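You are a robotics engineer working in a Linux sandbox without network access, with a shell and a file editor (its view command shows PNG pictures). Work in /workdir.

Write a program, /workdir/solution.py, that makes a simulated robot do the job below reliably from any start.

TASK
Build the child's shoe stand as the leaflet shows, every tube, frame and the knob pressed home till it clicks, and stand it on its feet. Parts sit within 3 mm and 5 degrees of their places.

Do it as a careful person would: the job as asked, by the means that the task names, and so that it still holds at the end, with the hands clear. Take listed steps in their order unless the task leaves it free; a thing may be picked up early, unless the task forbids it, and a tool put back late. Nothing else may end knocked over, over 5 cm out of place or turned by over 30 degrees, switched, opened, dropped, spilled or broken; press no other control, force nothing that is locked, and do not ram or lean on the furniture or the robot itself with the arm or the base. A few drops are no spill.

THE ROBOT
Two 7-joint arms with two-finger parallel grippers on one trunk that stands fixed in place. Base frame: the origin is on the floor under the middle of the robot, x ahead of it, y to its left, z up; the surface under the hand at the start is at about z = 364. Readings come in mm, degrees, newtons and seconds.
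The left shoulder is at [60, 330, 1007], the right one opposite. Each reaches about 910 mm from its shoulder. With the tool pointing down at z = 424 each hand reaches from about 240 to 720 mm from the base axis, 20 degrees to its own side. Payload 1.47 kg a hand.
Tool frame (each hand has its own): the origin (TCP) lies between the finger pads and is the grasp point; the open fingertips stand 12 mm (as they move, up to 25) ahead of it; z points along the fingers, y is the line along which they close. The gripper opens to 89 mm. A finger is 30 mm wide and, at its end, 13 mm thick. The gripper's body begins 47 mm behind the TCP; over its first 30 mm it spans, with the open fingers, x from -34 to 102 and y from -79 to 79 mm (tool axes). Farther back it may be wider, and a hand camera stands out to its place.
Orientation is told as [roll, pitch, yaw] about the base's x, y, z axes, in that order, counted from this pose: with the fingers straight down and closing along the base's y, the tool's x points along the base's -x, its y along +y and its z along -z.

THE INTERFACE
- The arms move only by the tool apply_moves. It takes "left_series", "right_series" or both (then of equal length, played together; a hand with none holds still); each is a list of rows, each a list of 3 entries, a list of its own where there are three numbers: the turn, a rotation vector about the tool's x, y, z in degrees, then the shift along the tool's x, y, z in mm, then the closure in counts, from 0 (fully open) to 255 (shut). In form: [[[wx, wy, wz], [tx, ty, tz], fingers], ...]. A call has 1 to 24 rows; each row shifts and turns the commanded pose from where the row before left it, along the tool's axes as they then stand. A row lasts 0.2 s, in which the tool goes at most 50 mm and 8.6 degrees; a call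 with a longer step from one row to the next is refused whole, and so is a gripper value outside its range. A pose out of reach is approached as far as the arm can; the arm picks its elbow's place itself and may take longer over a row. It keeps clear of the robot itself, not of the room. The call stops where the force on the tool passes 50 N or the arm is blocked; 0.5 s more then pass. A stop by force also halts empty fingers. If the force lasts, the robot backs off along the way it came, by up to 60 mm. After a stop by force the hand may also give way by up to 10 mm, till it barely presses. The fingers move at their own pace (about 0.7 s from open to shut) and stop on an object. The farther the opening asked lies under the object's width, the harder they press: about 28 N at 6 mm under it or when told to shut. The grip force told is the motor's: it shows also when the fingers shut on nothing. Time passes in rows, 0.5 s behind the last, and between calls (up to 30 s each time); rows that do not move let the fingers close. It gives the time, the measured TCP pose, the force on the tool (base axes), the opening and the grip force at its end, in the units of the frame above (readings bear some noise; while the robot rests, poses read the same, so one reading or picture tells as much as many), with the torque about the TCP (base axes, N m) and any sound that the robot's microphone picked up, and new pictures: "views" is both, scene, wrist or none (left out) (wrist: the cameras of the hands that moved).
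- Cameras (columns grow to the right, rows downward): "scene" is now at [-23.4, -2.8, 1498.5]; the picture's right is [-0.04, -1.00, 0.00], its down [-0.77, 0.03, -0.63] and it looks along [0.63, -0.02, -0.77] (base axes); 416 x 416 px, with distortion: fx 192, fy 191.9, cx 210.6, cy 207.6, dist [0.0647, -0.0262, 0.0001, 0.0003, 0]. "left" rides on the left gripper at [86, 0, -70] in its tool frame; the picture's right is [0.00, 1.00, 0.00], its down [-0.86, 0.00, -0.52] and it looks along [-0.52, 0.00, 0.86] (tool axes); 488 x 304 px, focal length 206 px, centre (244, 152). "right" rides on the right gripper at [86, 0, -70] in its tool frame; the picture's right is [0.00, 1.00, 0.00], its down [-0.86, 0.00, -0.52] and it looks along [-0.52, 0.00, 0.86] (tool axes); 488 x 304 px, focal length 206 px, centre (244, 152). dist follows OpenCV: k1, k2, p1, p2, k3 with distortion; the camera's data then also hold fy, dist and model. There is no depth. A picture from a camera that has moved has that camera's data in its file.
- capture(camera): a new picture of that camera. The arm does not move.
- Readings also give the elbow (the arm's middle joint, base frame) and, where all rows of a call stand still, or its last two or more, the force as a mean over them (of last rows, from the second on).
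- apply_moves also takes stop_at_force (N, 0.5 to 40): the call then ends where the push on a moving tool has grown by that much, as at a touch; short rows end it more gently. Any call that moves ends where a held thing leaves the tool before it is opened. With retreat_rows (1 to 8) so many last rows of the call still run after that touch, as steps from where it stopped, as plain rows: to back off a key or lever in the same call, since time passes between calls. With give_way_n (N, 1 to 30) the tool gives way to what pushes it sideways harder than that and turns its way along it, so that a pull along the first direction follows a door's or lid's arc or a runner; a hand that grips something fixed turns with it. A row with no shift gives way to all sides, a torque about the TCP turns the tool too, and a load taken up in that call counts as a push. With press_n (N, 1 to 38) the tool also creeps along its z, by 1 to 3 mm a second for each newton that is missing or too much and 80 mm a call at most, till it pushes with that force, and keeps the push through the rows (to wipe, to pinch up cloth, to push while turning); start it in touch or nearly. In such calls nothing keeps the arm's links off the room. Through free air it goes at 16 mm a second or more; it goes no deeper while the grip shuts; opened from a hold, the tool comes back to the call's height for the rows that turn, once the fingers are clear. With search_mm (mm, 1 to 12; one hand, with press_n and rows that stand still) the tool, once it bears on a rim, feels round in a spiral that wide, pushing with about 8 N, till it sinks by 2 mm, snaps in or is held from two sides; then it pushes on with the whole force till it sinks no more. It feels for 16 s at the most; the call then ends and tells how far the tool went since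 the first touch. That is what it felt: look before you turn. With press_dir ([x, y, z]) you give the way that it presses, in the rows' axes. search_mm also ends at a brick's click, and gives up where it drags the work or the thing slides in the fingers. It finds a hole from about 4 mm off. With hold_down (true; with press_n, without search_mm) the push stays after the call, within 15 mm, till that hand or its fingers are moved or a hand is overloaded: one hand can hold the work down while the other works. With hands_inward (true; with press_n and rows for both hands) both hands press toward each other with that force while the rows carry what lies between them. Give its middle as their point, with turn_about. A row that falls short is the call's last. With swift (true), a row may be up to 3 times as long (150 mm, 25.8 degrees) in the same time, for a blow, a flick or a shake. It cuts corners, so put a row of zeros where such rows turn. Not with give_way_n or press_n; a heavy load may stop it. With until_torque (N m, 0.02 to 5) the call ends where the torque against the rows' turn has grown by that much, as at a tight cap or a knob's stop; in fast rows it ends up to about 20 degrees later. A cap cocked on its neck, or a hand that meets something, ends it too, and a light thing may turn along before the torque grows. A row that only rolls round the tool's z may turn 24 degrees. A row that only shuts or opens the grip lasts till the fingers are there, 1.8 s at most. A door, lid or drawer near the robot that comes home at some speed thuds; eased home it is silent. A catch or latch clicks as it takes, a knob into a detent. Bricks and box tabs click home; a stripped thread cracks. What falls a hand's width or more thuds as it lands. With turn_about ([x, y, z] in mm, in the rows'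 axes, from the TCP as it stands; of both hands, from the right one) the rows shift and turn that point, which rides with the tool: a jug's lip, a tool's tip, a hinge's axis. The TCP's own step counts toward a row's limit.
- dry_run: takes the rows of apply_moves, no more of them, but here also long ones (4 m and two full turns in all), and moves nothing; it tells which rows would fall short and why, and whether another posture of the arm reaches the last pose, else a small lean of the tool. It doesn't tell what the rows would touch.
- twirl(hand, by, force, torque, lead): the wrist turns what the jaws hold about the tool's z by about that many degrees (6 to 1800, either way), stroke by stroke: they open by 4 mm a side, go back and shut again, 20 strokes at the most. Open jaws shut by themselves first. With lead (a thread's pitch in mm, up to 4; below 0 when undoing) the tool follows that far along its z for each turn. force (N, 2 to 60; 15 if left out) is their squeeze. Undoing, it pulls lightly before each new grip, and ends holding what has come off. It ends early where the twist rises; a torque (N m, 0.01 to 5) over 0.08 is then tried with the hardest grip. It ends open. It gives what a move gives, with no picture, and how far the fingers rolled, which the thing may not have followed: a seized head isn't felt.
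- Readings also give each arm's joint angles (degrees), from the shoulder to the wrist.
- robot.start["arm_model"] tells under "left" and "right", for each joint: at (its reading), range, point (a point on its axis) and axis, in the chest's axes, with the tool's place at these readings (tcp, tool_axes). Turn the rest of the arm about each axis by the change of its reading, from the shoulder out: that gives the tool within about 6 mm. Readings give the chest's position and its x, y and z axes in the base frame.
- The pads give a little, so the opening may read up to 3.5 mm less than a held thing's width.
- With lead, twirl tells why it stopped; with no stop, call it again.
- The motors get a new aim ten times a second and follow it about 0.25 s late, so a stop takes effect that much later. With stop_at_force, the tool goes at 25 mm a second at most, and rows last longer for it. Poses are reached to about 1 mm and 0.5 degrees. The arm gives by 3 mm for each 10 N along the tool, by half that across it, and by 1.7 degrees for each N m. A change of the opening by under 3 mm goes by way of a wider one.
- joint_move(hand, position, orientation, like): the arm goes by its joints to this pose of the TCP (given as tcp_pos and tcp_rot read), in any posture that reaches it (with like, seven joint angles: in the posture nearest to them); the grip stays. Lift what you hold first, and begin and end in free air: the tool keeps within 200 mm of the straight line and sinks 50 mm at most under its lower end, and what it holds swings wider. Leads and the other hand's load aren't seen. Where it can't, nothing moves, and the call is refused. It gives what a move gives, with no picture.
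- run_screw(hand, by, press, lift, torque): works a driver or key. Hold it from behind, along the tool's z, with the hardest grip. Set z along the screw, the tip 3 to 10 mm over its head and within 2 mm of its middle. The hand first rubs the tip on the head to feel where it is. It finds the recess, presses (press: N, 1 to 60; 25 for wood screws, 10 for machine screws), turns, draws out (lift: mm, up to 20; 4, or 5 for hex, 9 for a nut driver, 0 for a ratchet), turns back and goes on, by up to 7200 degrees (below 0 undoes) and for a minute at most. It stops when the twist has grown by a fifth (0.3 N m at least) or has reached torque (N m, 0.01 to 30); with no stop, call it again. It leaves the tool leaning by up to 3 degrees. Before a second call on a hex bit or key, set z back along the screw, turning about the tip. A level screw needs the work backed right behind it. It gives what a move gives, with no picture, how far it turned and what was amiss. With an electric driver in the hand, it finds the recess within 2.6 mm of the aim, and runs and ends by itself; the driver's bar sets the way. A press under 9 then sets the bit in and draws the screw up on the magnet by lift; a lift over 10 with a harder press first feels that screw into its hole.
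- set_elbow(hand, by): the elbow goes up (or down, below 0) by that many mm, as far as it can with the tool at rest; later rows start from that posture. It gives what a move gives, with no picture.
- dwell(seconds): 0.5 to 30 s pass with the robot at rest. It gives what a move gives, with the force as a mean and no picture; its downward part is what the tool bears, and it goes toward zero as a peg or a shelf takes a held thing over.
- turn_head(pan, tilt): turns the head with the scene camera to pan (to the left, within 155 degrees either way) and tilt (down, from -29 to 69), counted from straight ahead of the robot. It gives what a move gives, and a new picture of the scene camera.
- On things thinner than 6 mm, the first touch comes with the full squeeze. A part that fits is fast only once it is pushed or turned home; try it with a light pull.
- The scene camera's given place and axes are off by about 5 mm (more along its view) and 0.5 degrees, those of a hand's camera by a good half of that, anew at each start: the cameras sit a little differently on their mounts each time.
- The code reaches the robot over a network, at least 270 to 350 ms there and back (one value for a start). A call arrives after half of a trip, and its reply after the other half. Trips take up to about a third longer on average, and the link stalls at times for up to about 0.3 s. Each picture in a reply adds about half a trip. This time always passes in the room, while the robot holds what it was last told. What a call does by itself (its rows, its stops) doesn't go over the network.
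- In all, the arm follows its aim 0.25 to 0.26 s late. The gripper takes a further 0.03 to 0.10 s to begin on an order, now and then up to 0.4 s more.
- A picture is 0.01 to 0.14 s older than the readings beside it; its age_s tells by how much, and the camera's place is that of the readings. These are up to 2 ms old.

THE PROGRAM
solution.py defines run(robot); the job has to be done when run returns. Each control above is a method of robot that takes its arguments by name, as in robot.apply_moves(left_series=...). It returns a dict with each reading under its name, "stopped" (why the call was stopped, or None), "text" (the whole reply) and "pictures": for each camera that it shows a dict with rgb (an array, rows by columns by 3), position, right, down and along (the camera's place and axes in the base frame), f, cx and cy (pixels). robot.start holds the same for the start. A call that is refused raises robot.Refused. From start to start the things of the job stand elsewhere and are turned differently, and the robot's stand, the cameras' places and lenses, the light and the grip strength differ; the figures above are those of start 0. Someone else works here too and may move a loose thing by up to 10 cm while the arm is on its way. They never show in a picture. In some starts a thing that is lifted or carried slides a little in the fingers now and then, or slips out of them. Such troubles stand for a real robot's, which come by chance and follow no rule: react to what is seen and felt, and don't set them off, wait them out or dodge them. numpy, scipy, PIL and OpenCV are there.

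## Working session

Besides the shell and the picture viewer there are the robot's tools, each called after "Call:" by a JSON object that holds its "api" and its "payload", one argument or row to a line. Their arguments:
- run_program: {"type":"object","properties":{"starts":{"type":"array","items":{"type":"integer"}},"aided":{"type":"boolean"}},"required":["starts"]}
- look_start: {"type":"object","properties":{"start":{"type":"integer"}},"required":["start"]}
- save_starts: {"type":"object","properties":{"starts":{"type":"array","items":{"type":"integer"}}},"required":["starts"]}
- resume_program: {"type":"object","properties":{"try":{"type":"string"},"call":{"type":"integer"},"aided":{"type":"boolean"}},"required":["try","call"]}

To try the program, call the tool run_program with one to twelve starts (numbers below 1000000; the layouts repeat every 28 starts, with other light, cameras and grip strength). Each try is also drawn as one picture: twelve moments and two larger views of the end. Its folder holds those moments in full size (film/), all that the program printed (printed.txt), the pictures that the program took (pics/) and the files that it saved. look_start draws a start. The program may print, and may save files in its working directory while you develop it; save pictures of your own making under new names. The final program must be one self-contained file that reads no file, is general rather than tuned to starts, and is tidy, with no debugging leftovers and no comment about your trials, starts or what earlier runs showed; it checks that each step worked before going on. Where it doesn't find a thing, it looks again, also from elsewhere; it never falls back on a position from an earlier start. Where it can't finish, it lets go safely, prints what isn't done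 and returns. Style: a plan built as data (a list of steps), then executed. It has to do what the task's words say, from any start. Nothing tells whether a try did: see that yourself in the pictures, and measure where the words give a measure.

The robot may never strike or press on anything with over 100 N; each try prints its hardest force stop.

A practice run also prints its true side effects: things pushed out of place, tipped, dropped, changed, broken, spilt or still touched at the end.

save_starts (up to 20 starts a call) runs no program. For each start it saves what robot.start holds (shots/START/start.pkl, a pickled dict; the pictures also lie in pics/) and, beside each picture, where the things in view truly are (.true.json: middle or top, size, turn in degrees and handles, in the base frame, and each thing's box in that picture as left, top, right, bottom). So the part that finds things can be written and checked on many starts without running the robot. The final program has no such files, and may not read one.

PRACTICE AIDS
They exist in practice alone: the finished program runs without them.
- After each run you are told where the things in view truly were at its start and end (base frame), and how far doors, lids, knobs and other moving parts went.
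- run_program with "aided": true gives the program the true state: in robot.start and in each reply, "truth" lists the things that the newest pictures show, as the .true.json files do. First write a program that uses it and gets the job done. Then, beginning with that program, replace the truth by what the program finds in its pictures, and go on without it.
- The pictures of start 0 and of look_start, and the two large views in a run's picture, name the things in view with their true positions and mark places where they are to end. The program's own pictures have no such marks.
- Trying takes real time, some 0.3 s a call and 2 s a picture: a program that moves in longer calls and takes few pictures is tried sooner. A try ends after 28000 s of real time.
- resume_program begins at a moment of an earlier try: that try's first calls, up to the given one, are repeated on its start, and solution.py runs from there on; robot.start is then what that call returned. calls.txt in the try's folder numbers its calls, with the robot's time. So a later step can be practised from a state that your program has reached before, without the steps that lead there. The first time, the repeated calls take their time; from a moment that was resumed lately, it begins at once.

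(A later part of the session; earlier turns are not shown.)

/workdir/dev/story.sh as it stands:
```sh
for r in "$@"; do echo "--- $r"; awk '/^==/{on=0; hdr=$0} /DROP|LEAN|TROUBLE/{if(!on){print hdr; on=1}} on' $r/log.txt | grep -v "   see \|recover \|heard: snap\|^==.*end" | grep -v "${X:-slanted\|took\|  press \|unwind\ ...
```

Call:
{"api": "run_program", "payload": {
  "starts": [2800,2801,2804,2805,2806,2807,2811,2812,2813,2815,2816,2818],
  "aided": true
}}

```text
start 2800: the program ran to its end; ended at 615 s after 319 calls; force stops 0; side effects: none; picture: runs/025_start2800/film.png
truly, at the start (base frame, mm): blue side frame middle [671.0, 3.0, 750.0], turned -90.0 degrees; shelf tube middle [651.0, 175.0, 815.0], turned -88.0 degrees; shelf tube middle [650.0, 222.0, 815.0], turned -88.0 degrees; shelf tube middle [648.0, 269.0, 815.0], turned -88.0 degrees; shelf tube middle [647.0, 316.0, 815.0], turned -88.0 degrees; handrail tube middle [646.0, 363.0, 815.0], turned -88.0 degrees; white middle frame middle [820.0, 243.0, 755.0], turned -90.0 degrees; shelf tube middle [678.0, -177.0, 815.0], turned -95.0 degrees; shelf tube middle [674.0, -223.0, 815.0], turned -95.0 degrees; shelf tube middle [671.0, -270.0, 815.0], turned -95.0 degrees; shelf tube middle [667.0, -317.0, 815.0], turned -95.0 degrees; handrail tube middle [663.0, -364.0, 815.0], turned -95.0 degrees; red side frame middle [844.0, -315.0, 755.0], turned -101.0 degrees; hanging knob middle [600.0, -360.0, 782.0], turned -34.0 degrees
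truly, at the end (base frame, mm): blue side frame middle [698.0, -1.0, 750.0], turned 179.0 degrees; shelf tube middle [777.0, -50.0, 818.0], turned -178.0 degrees; shelf tube middle [779.0, 46.0, 818.0], turned -172.0 degrees; shelf tube middle [662.0, -49.0, 818.0], turned 178.0 degrees; shelf tube middle [664.0, 47.0, 818.0], turned -174.0 degrees; handrail tube middle [588.0, 1.0, 818.0], turned -122.0 degrees; white middle frame middle [698.0, -1.0, 891.0], turned 179.0 degrees; shelf tube middle [688.0, -169.0, 837.0], turned -68.0 degrees; shelf tube middle [777.0, -50.0, 964.0], turned -143.0 degrees; shelf tube middle [630.0, -25.0, 755.0], turned 175.0 degrees; shelf tube middle [736.0, -328.0, 747.0], turned -173.0 degrees; handrail tube middle [663.0, -364.0, 815.0], turned -120.0 degrees; red side frame middle [844.0, -315.0, 755.0], turned -101.0 degrees; hanging knob middle [614.0, -333.0, 779.0], turned -29.0 degrees; parts board middle [619.0, 268.0, 753.0], turned -88.0 degrees; parts board middle [641.0, -268.0, 753.0], turned -95.0 degrees

start 2801: the program ran to its end; ended at 572 s after 292 calls; force stops 0; side effects: none; picture: runs/025_start2801/film.png
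truly, at the start (base frame, mm): blue side frame middle [631.0, -15.0, 750.0], turned -93.0 degrees; shelf tube middle [643.0, 203.0, 815.0], turned -84.0 degrees; shelf tube middle [638.0, 250.0, 815.0], turned -84.0 degrees; shelf tube middle [632.0, 297.0, 815.0], turned -84.0 degrees; shelf tube middle [627.0, 344.0, 815.0], turned -84.0 degrees; handrail tube middle [622.0, 390.0, 815.0], turned -84.0 degrees; white middle frame middle [791.0, 217.0, 755.0], turned -93.0 degrees; shelf tube middle [642.0, -192.0, 815.0], turned -75.0 degrees; shelf tube middle [654.0, -238.0, 815.0], turned -75.0 degrees; shelf tube middle [666.0, -283.0, 815.0], turned -75.0 degrees; shelf tube middle [678.0, -329.0, 815.0], turned -75.0 degrees; handrail tube middle [690.0, -374.0, 815.0], turned -75.0 degrees; red side frame middle [837.0, -237.0, 755.0], turned 95.0 degrees; hanging knob middle [610.0, -235.0, 782.0], turned 84.0 degrees
truly, at the end (base frame, mm): blue side frame middle [663.0, -23.0, 750.0], turned 179.0 degrees; shelf tube middle [743.0, -72.0, 818.0], turned 179.0 degrees; shelf tube middle [744.0, 24.0, 818.0], turned -174.0 degrees; shelf tube middle [628.0, -70.0, 818.0], turned 175.0 degrees; shelf tube middle [629.0, 26.0, 818.0], turned -178.0 degrees; handrail tube middle [553.0, -22.0, 818.0], turned -125.0 degrees; white middle frame middle [663.0, -23.0, 891.0], turned 179.0 degrees; shelf tube middle [639.0, -188.0, 815.0], turned -83.0 degrees; shelf tube middle [648.0, -234.0, 815.0], turned -89.0 degrees; shelf tube middle [713.0, 187.0, 747.0], turned 113.0 degrees; shelf tube middle [628.0, -70.0, 964.0], turned -137.0 degrees; handrail tube middle [690.0, -374.0, 815.0], turned -77.0 degrees; red side frame middle [837.0, -237.0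, 755.0], turned 95.0 degrees; hanging knob middle [615.0, -205.0, 779.0], turned 82.0 degrees; parts board middle [603.0, 294.0, 753.0], turned -84.0 degrees; parts board middle [637.0, -291.0, 753.0], turned -75.0 degrees

start 2804: the program ran to its end; ended at 576 s after 306 calls; force stops 0; side effects: kidrack tube8 on the floor; picture: runs/025_start2804/film.png
truly, at the start (base frame, mm): blue side frame middle [687.0, -67.0, 750.0], turned -88.0 degrees; shelf tube middle [675.0, 154.0, 815.0], turned -86.0 degrees; shelf tube middle [671.0, 201.0, 815.0], turned -86.0 degrees; shelf tube middle [668.0, 247.0, 815.0], turned -86.0 degrees; shelf tube middle [664.0, 294.0, 815.0], turned -86.0 degrees; handrail tube middle [661.0, 341.0, 815.0], turned -86.0 degrees; white middle frame middle [828.0, 178.0, 755.0], turned -88.0 degrees; shelf tube middle [663.0, -245.0, 815.0], turned -92.0 degrees; shelf tube middle [661.0, -292.0, 815.0], turned -92.0 degrees; shelf tube middle [660.0, -339.0, 815.0], turned -92.0 degrees; shelf tube middle [658.0, -386.0, 815.0], turned -92.0 degrees; handrail tube middle [657.0, -432.0, 815.0], turned -92.0 degrees; red side frame middle [842.0, -302.0, 755.0], turned -88.0 degrees; hanging knob middle [603.0, -432.0, 782.0], turned 146.0 degrees; parts board middle [638.0, 245.0, 753.0], turned -86.0 degrees
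truly, at the end (base frame, mm): blue side frame middle [678.0, -47.0, 750.0], turned 179.0 degrees; shelf tube middle [756.0, -97.0, 818.0], turned 178.0 degrees; shelf tube middle [758.0, -1.0, 818.0], turned -176.0 degrees; shelf tube middle [641.0, -94.0, 818.0], turned 174.0 degrees; shelf tube middle [643.0, 2.0, 818.0], turned -180.0 degrees; handrail tube middle [567.0, -44.0, 818.0], turned -126.0 degrees; white middle frame middle [678.0, -47.0, 891.0], turned 179.0 degrees; shelf tube middle [667.0, -240.0, 815.0], turned -100.0 degrees; shelf tube middle [776.0, -154.0, 756.0], turned -56.0 degrees; shelf tube middle [616.0, -206.0, 770.0], turned -63.0 degrees; handrail tube middle [818.0, -395.0, 49.0], turned 48.0 degrees; red side frame middle [842.0, -302.0, 755.0], turned -88.0 degrees; parts board middle [630.0, -338.0, 753.0], turned -92.0 degrees

start 2805: the program ran to its end; ended at 605 s after 317 calls; force stops 0; side effects: kidrack tube10 on the floor; kidrack knob on the floor; picture: runs/025_start2805/film.png
truly, at the start (base frame, mm): blue side frame middle [675.0, -51.0, 750.0], turned -93.0 degrees; shelf tube middle [648.0, 134.0, 815.0], turned -84.0 degrees; shelf tube middle [643.0, 181.0, 815.0], turned -84.0 degrees; shelf tube middle [639.0, 228.0, 815.0], turned -84.0 degrees; shelf tube middle [634.0, 274.0, 815.0], turned -84.0 degrees; handrail tube middle [629.0, 321.0, 815.0], turned -84.0 degrees; white middle frame middle [835.0, 181.0, 755.0], turned -93.0 degrees; shelf tube middle [660.0, -231.0, 815.0], turned -90.0 degrees; shelf tube middle [660.0, -278.0, 815.0], turned -90.0 degrees; shelf tube middle [660.0, -325.0, 815.0], turned -90.0 degrees; shelf tube middle [660.0, -372.0, 815.0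], turned -90.0 degrees; handrail tube middle [660.0, -419.0, 815.0], turned -90.0 degrees; red side frame middle [826.0, -342.0, 755.0], turned 71.0 degrees; hanging knob middle [597.0, -419.0, 782.0], turned 46.0 degrees
truly, at the end (base frame, mm): blue side frame middle [673.0, -53.0, 750.0], turned -178.0 degrees; shelf tube middle [755.0, -98.0, 818.0], turned -180.0 degrees; shelf tube middle [752.0, -2.0, 818.0], turned -174.0 degrees; shelf tube middle [640.0, -102.0, 818.0], turned 176.0 degrees; shelf tube middle [637.0, -6.0, 818.0], turned -177.0 degrees; handrail tube middle [563.0, -56.0, 818.0], turned -124.0 degrees; white middle frame middle [673.0, -53.0, 891.0], turned -178.0 degrees; shelf tube middle [752.0, -2.0, 964.0], turned -126.0 degrees; shelf tube middle [755.0, -98.0, 964.0], turned -138.0 degrees; shelf tube middle [637.0, -6.0, 964.0], turned -133.0 degrees; shelf tube middle [652.0, -207.0, 773.0], turned 174.0 degrees; handrail tube middle [347.0, 113.0, 9.0], turned -5.0 degrees; red side frame middle [826.0, -342.0, 755.0], turned 71.0 degrees; parts board middle [630.0, -325.0, 753.0], turned -90.0 degrees

start 2806: the program ran to its end; ended at 447 s after 244 calls; force stops 0; side effects: kidrack tube5 on the floor; picture: runs/025_start2806/film.png
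truly, at the start (base frame, mm): blue side frame middle [673.0, 6.0, 750.0], turned -90.0 degrees; shelf tube middle [662.0, 183.0, 815.0], turned -92.0 degrees; shelf tube middle [664.0, 229.0, 815.0], turned -92.0 degrees; shelf tube middle [666.0, 276.0, 815.0], turned -92.0 degrees; shelf tube middle [668.0, 323.0, 815.0], turned -92.0 degrees; handrail tube middle [670.0, 370.0, 815.0], turned -92.0 degrees; white middle frame middle [820.0, 247.0, 755.0], turned -90.0 degrees; shelf tube middle [660.0, -181.0, 815.0], turned -90.0 degrees; shelf tube middle [660.0, -228.0, 815.0], turned -90.0 degrees; shelf tube middle [660.0, -275.0, 815.0], turned -90.0 degrees; shelf tube middle [660.0, -322.0, 815.0], turned -90.0 degrees; handrail tube middle [660.0, -369.0, 815.0], turned -90.0 degrees; red side frame middle [823.0, -233.0, 755.0], turned -90.0 degrees; hanging knob middle [591.0, -298.0, 782.0], turned 74.0 degrees
truly, at the end (base frame, mm): blue side frame middle [696.0, 4.0, 750.0], turned 180.0 degrees; shelf tube middle [775.0, -44.0, 818.0], turned -178.0 degrees; shelf tube middle [776.0, 52.0, 818.0], turned -172.0 degrees; shelf tube middle [660.0, -44.0, 818.0], turned 177.0 degrees; shelf tube middle [661.0, 52.0, 818.0], turned -175.0 degrees; handrail tube middle [269.0, 149.0, 9.0], turned -108.0 degrees; white middle frame middle [820.0, 247.0, 755.0], turned -90.0 degrees; shelf tube middle [660.0, -181.0, 815.0], turned -90.0 degrees; shelf tube middle [660.0, -228.0, 815.0], turned -90.0 degrees; shelf tube middle [660.0, -275.0, 815.0], turned -90.0 degrees; shelf tube middle [660.0, -322.0, 815.0], turned -90.0 degrees; handrail tube middle [660.0, -369.0, 815.0], turned -90.0 degrees; red side frame middle [823.0, -233.0, 755.0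], turned -90.0 degrees; hanging knob middle [591.0, -298.0, 782.0], turned 74.0 degrees; parts board middle [630.0, -275.0, 753.0], turned -90.0 degrees; parts board middle [636.0, 278.0, 753.0], turned -92.0 degrees

start 2807: the program ran to its end; ended at 755 s after 390 calls; force stops 0; side effects: none; picture: runs/025_start2807/film.png
truly, at the start (base frame, mm): blue side frame middle [677.0, -9.0, 750.0], turned -87.0 degrees; shelf tube middle [622.0, 177.0, 815.0], turned -96.0 degrees; shelf tube middle [626.0, 223.0, 815.0], turned -96.0 degrees; shelf tube middle [631.0, 270.0, 815.0], turned -96.0 degrees; shelf tube middle [636.0, 317.0, 815.0], turned -96.0 degrees; handrail tube middle [641.0, 364.0, 815.0], turned -96.0 degrees; white middle frame middle [817.0, 309.0, 755.0], turned 102.0 degrees; shelf tube middle [660.0, -181.0, 815.0], turned -90.0 degrees; shelf tube middle [660.0, -228.0, 815.0], turned -90.0 degrees; shelf tube middle [660.0, -275.0, 815.0], turned -90.0 degrees; shelf tube middle [660.0, -322.0, 815.0], turned -90.0 degrees; handrail tube middle [660.0, -369.0, 815.0], turned -90.0 degrees; red side frame middle [840.0, -350.0, 755.0], turned -96.0 degrees; hanging knob middle [606.0, -272.0, 782.0], turned -4.0 degrees
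truly, at the end (base frame, mm): blue side frame middle [690.0, -2.0, 750.0], turned 179.0 degrees; shelf tube middle [769.0, -52.0, 818.0], turned -179.0 degrees; shelf tube middle [771.0, 44.0, 818.0], turned -174.0 degrees; shelf tube middle [654.0, -50.0, 818.0], turned 177.0 degrees; shelf tube middle [656.0, 46.0, 818.0], turned -176.0 degrees; handrail tube middle [580.0, -1.0, 818.0], turned -122.0 degrees; white middle frame middle [690.0, -3.0, 891.0], turned 179.0 degrees; shelf tube middle [772.0, 15.0, 760.0], turned -63.0 degrees; shelf tube middle [821.0, -132.0, 747.0], turned -111.0 degrees; shelf tube middle [680.0, -214.0, 773.0], turned -15.0 degrees; shelf tube middle [654.0, -50.0, 964.0], turned -143.0 degrees; handrail tube middle [660.0, -369.0, 815.0], turned -90.0 degrees; red side frame middle [840.0, -350.0, 755.0], turned -96.0 degrees; hanging knob middle [630.0, -227.0, 779.0], turned 21.0 degrees; parts board middle [601.0, 273.0, 753.0], turned -96.0 degrees; parts board middle [630.0, -275.0, 753.0], turned -90.0 degrees

start 2811: the program ran to its end; ended at 286 s after 142 calls; force stops 0; side effects: none; picture: runs/025_start2811/film.png
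truly, at the start (base frame, mm): blue side frame middle [665.0, -12.0, 750.0], turned -89.0 degrees; shelf tube middle [666.0, 190.0, 815.0], turned -88.0 degrees; shelf tube middle [665.0, 237.0, 815.0], turned -88.0 degrees; shelf tube middle [664.0, 284.0, 815.0], turned -88.0 degrees; shelf tube middle [662.0, 331.0, 815.0], turned -88.0 degrees; handrail tube middle [661.0, 378.0, 815.0], turned -88.0 degrees; white middle frame middle [807.0, 232.0, 755.0], turned -89.0 degrees; shelf tube middle [660.0, -181.0, 815.0], turned -90.0 degrees; shelf tube middle [660.0, -228.0, 815.0], turned -90.0 degrees; shelf tube middle [660.0, -275.0, 815.0], turned -90.0 degrees; shelf tube middle [660.0, -322.0, 815.0], turned -90.0 degrees; handrail tube middle [660.0, -369.0, 815.0], turned -90.0 degrees; red side frame middle [819.0, -248.0, 755.0], turned -89.0 degrees; hanging knob middle [584.0, -170.0, 782.0], turned 85.0 degrees
truly, at the end (base frame, mm): blue side frame middle [700.0, -6.0, 750.0], turned 180.0 degrees; shelf tube middle [780.0, -54.0, 818.0], turned -178.0 degrees; shelf tube middle [785.0, 107.0, 747.0], turned -118.0 degrees; shelf tube middle [664.0, 284.0, 815.0], turned -88.0 degrees; shelf tube middle [662.0, 331.0, 815.0], turned -88.0 degrees; handrail tube middle [661.0, 378.0, 815.0], turned -88.0 degrees; white middle frame middle [807.0, 232.0, 755.0], turned -89.0 degrees; shelf tube middle [660.0, -181.0, 815.0], turned -90.0 degrees; shelf tube middle [660.0, -228.0, 815.0], turned -90.0 degrees; shelf tube middle [660.0, -275.0, 815.0], turned -90.0 degrees; shelf tube middle [660.0, -322.0, 815.0], turned -90.0 degrees; handrail tube middle [660.0, -369.0, 815.0], turned -90.0 degrees; red side frame middle [819.0, -248.0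, 755.0], turned -89.0 degrees; hanging knob middle [584.0, -170.0, 782.0], turned 85.0 degrees; parts board middle [630.0, -275.0, 753.0], turned -90.0 degrees; parts board middle [634.0, 284.0, 753.0], turned -88.0 degrees

start 2812: the program ran to its end; ended at 595 s after 309 calls; force stops 0; side effects: none; picture: runs/025_start2812/film.png
truly, at the start (base frame, mm): blue side frame middle [686.0, 11.0, 750.0], turned -95.0 degrees; shelf tube middle [674.0, 204.0, 815.0], turned -87.0 degrees; shelf tube middle [672.0, 251.0, 815.0], turned -87.0 degrees; shelf tube middle [670.0, 298.0, 815.0], turned -87.0 degrees; shelf tube middle [667.0, 345.0, 815.0], turned -87.0 degrees; handrail tube middle [665.0, 392.0, 815.0], turned -87.0 degrees; white middle frame middle [852.0, 239.0, 755.0], turned -95.0 degrees; shelf tube middle [669.0, -178.0, 815.0], turned -93.0 degrees; shelf tube middle [667.0, -225.0, 815.0], turned -93.0 degrees; shelf tube middle [664.0, -272.0, 815.0], turned -93.0 degrees; shelf tube middle [661.0, -319.0, 815.0], turned -93.0 degrees; handrail tube middle [659.0, -366.0, 815.0], turned -93.0 degrees; red side frame middle [815.0, -240.0, 755.0], turned -95.0 degrees; hanging knob middle [598.0, -258.0, 782.0], turned -128.0 degrees
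truly, at the end (base frame, mm): blue side frame middle [695.0, 2.0, 750.0], turned -179.0 degrees; shelf tube middle [775.0, -45.0, 818.0], turned -177.0 degrees; shelf tube middle [774.0, 51.0, 818.0], turned -171.0 degrees; shelf tube middle [660.0, -47.0, 818.0], turned 178.0 degrees; shelf tube middle [659.0, 49.0, 818.0], turned -175.0 degrees; handrail tube middle [585.0, 1.0, 818.0], turned -122.0 degrees; white middle frame middle [695.0, 2.0, 891.0], turned -179.0 degrees; shelf tube middle [670.0, -178.0, 815.0], turned -97.0 degrees; shelf tube middle [775.0, -45.0, 964.0], turned -137.0 degrees; shelf tube middle [631.0, -31.0, 755.0], turned -180.0 degrees; shelf tube middle [658.0, -324.0, 815.0], turned -30.0 degrees; handrail tube middle [659.0, -366.0, 815.0], turned -93.0 degrees; red side frame middle [815.0, -240.0, 755.0], turned -95.0 degrees; hanging knob middle [604.0, -228.0, 782.0], turned -118.0 degrees; parts board middle [639.0, 296.0, 753.0], turned -87.0 degrees; parts board middle [634.0, -270.0, 753.0], turned -93.0 degrees

start 2813: the program ran to its end; ended at 694 s after 385 calls; force stops 0; side effects: none; picture: runs/025_start2813/film.png
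truly, at the start (base frame, mm): blue side frame middle [681.0, 7.0, 750.0], turned -90.0 degrees; shelf tube middle [640.0, 204.0, 815.0], turned -95.0 degrees; shelf tube middle [644.0, 251.0, 815.0], turned -95.0 degrees; shelf tube middle [648.0, 298.0, 815.0], turned -95.0 degrees; shelf tube middle [652.0, 345.0, 815.0], turned -95.0 degrees; handrail tube middle [656.0, 391.0, 815.0], turned -95.0 degrees; white middle frame middle [828.0, 247.0, 755.0], turned -90.0 degrees; shelf tube middle [667.0, -180.0, 815.0], turned -90.0 degrees; shelf tube middle [667.0, -227.0, 815.0], turned -90.0 degrees; shelf tube middle [667.0, -274.0, 815.0], turned -90.0 degrees; shelf tube middle [666.0, -321.0, 815.0], turned -90.0 degrees; handrail tube middle [666.0, -368.0, 815.0], turned -90.0 degrees; red side frame middle [830.0, -233.0, 755.0], turned -90.0 degrees; hanging knob middle [602.0, -314.0, 782.0], turned 179.0 degrees
truly, at the end (base frame, mm): blue side frame middle [681.0, 4.0, 750.0], turned -179.0 degrees; shelf tube middle [761.0, -42.0, 818.0], turned -177.0 degrees; shelf tube middle [759.0, 53.0, 818.0], turned -170.0 degrees; shelf tube middle [646.0, -45.0, 818.0], turned 180.0 degrees; shelf tube middle [720.0, 19.0, 755.0], turned -125.0 degrees; handrail tube middle [655.0, 392.0, 815.0], turned -95.0 degrees; white middle frame middle [828.0, 247.0, 755.0], turned -90.0 degrees; shelf tube middle [667.0, -180.0, 815.0], turned -90.0 degrees; shelf tube middle [667.0, -227.0, 815.0], turned -90.0 degrees; shelf tube middle [667.0, -274.0, 815.0], turned -90.0 degrees; shelf tube middle [666.0, -321.0, 815.0], turned -90.0 degrees; handrail tube middle [666.0, -368.0, 815.0], turned -90.0 degrees; red side frame middle [830.0, -233.0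, 755.0], turned -90.0 degrees; hanging knob middle [602.0, -314.0, 782.0], turned 179.0 degrees; parts board middle [617.0, 301.0, 753.0], turned -95.0 degrees; parts board middle [637.0, -274.0, 753.0], turned -90.0 degrees

start 2815: the program ran to its end; ended at 588 s after 301 calls; force stops 0; side effects: none; picture: runs/025_start2815/film.png
truly, at the start (base frame, mm): blue side frame middle [665.0, 8.0, 750.0], turned -85.0 degrees; shelf tube middle [658.0, 202.0, 815.0], turned -82.0 degrees; shelf tube middle [651.0, 248.0, 815.0], turned -82.0 degrees; shelf tube middle [645.0, 295.0, 815.0], turned -82.0 degrees; shelf tube middle [638.0, 341.0, 815.0], turned -82.0 degrees; handrail tube middle [631.0, 388.0, 815.0], turned -82.0 degrees; white middle frame middle [870.0, 359.0, 755.0], turned -87.0 degrees; shelf tube middle [671.0, -182.0, 815.0], turned -92.0 degrees; shelf tube middle [670.0, -229.0, 815.0], turned -92.0 degrees; shelf tube middle [668.0, -276.0, 815.0], turned -92.0 degrees; shelf tube middle [667.0, -323.0, 815.0], turned -92.0 degrees; handrail tube middle [665.0, -370.0, 815.0], turned -92.0 degrees; red side frame middle [834.0, -218.0, 755.0], turned -85.0 degrees; hanging knob middle [614.0, -358.0, 782.0], turned 165.0 degrees
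truly, at the end (base frame, mm): blue side frame middle [681.0, 2.0, 750.0], turned 179.0 degrees; shelf tube middle [760.0, -47.0, 818.0], turned -178.0 degrees; shelf tube middle [761.0, 49.0, 818.0], turned -172.0 degrees; shelf tube middle [645.0, -46.0, 818.0], turned 177.0 degrees; shelf tube middle [646.0, 50.0, 818.0], turned -176.0 degrees; handrail tube middle [571.0, 3.0, 818.0], turned -123.0 degrees; white middle frame middle [681.0, 2.0, 891.0], turned 179.0 degrees; shelf tube middle [750.0, -150.0, 764.0], turned 5.0 degrees; shelf tube middle [760.0, -47.0, 964.0], turned 176.0 degrees; shelf tube middle [575.0, -82.0, 747.0], turned -112.0 degrees; shelf tube middle [667.0, -323.0, 815.0], turned -108.0 degrees; handrail tube middle [665.0, -370.0, 815.0], turned -95.0 degrees; red side frame middle [834.0, -219.0, 755.0], turned -85.0 degrees; parts board middle [615.0, 290.0, 753.0], turned -82.0 degrees; parts board middle [638.0, -275.0, 753.0], turned -92.0 degrees

start 2816: the program ran to its end; ended at 602 s after 311 calls; force stops 0; side effects: kidrack knob on the floor; picture: runs/025_start2816/film.png
truly, at the start (base frame, mm): blue side frame middle [632.0, -2.0, 750.0], turned -95.0 degrees; shelf tube middle [655.0, 182.0, 815.0], turned -85.0 degrees; shelf tube middle [651.0, 228.0, 815.0], turned -85.0 degrees; shelf tube middle [648.0, 275.0, 815.0], turned -85.0 degrees; shelf tube middle [644.0, 322.0, 815.0], turned -85.0 degrees; handrail tube middle [640.0, 369.0, 815.0], turned -85.0 degrees; white middle frame middle [824.0, 362.0, 755.0], turned -109.0 degrees; shelf tube middle [652.0, -191.0, 815.0], turned -77.0 degrees; shelf tube middle [663.0, -237.0, 815.0], turned -77.0 degrees; shelf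 tube middle [674.0, -283.0, 815.0], turned -77.0 degrees; shelf tube middle [684.0, -329.0, 815.0], turned -77.0 degrees; handrail tube middle [695.0, -374.0, 815.0], turned -77.0 degrees; red side frame middle [861.0, -245.0, 755.0], turned 90.0 degrees; hanging knob middle [634.0, -279.0, 782.0], turned 23.0 degrees
truly, at the end (base frame, mm): blue side frame middle [695.0, -12.0, 750.0], turned -179.0 degrees; shelf tube middle [775.0, -59.0, 818.0], turned -178.0 degrees; shelf tube middle [774.0, 37.0, 818.0], turned -171.0 degrees; shelf tube middle [660.0, -61.0, 818.0], turned 178.0 degrees; shelf tube middle [659.0, 35.0, 818.0], turned -176.0 degrees; handrail tube middle [585.0, -13.0, 818.0], turned -123.0 degrees; white middle frame middle [695.0, -12.0, 891.0], turned -179.0 degrees; shelf tube middle [756.0, -56.0, 756.0], turned 146.0 degrees; shelf tube middle [836.0, -1.0, 746.0], turned -47.0 degrees; shelf tube middle [667.0, -280.0, 815.0], turned -102.0 degrees; shelf tube middle [629.0, -155.0, 771.0], turned 177.0 degrees; handrail tube middle [692.0, -290.0, 776.0], turned 2.0 degrees; red side frame middle [861.0, -245.0, 755.0], turned 90.0 degrees; hanging knob middle [-185.0, -504.0, 12.0], turned -76.0 degrees; parts board middle [617.0, 273.0, 753.0], turned -85.0 degrees; parts board middle [645.0, -290.0, 753.0], turned -77.0 degrees

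start 2818: the program ran to its end; ended at 631 s after 340 calls; force stops 0; side effects: none; picture: runs/025_start2818/film.png
truly, at the start (base frame, mm): blue side frame middle [660.0, 5.0, 750.0], turned -90.0 degrees; shelf tube middle [673.0, 205.0, 815.0], turned -82.0 degrees; shelf tube middle [667.0, 251.0, 815.0], turned -82.0 degrees; shelf tube middle [661.0, 298.0, 815.0], turned -82.0 degrees; shelf tube middle [654.0, 345.0, 815.0], turned -82.0 degrees; handrail tube middle [648.0, 391.0, 815.0], turned -82.0 degrees; white middle frame middle [808.0, 245.0, 755.0], turned -90.0 degrees; shelf tube middle [660.0, -181.0, 815.0], turned -90.0 degrees; shelf tube middle [660.0, -228.0, 815.0], turned -90.0 degrees; shelf tube middle [660.0, -275.0, 815.0], turned -90.0 degrees; shelf tube middle [660.0, -322.0, 815.0], turned -90.0 degrees; handrail tube middle [660.0, -369.0, 815.0], turned -90.0 degrees; red side frame middle [864.0, -335.0, 755.0], turned 164.0 degrees; hanging knob middle [592.0, -305.0, 782.0], turned 73.0 degrees
truly, at the end (base frame, mm): blue side frame middle [695.0, 0.0, 750.0], turned -179.0 degrees; shelf tube middle [776.0, -47.0, 818.0], turned -176.0 degrees; shelf tube middle [775.0, 49.0, 818.0], turned -171.0 degrees; shelf tube middle [661.0, -48.0, 818.0], turned 178.0 degrees; shelf tube middle [660.0, 48.0, 818.0], turned -175.0 degrees; handrail tube middle [585.0, -1.0, 818.0], turned -122.0 degrees; white middle frame middle [695.0, 0.0, 891.0], turned -179.0 degrees; shelf tube middle [754.0, -129.0, 747.0], turned -125.0 degrees; shelf tube middle [657.0, -90.0, 759.0], turned 163.0 degrees; shelf tube middle [660.0, 48.0, 964.0], turned -103.0 degrees; shelf tube middle [631.0,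 -313.0, 824.0], turned -91.0 degrees; handrail tube middle [599.0, -369.0, 776.0], turned -90.0 degrees; red side frame middle [864.0, -335.0, 755.0], turned 164.0 degrees; hanging knob middle [593.0, -249.0, 779.0], turned 26.0 degrees; parts board middle [631.0, 294.0, 753.0], turned -82.0 degrees; parts board middle [630.0, -275.0, 753.0], turned -90.0 degrees
```

```bash
cd /workdir; W=170 bash dev/story.sh runs/025_start2806 runs/025_start2811 runs/025_start2813; wc -l src/*
```

```text
--- runs/025_start2806

TROUBLE 119 a handrail tube slipped from the fingers
TROUBLE 242 a handrail tube was not found
--- runs/025_start2811

TROUBLE 77 a shelf tube slipped from the fingers
 find shelf [714.27 152.72 742.5 ] [723.09 138.44 746.5 28.45 90. 0. ] 237 0.96
TROUBLE 111 a shelf tube lies where no hand can take it
 find shelf [784.64 105.09 746.5 ] [722.61 138.63 746.5 28.22 90. 0. ] 268 0.97
TROUBLE 121 a shelf tube lies where no hand can take it
 find shelf [784.29 105.54 746.5 ] [722.55 138.78 746.5 28.3 90. 0. ] 268 0.98
TROUBLE 131 a shelf tube lies where no hand can take it
 find shelf [784.18 105.59 746.5 ] [722.74 138.93 746.5 28.34 90. 0. ] 270 0.97
TROUBLE 141 a shelf tube lies where no hand can take it
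--- runs/025_start2813

TROUBLE 155 a shelf tube did not click home
TROUBLE 211 a shelf tube did not click home
TROUBLE 267 a shelf tube did not click home
TROUBLE 324 a shelf tube did not click home
TROUBLE 378 a shelf tube did not click home
  125 src/a_core.py
   79 src/b_parts.py
  255 src/c_vision.py
  273 src/d_plan.py
  160 src/e_arm.py
  269 src/f_bench.py
  671 src/g_job.py
 1832 total
```

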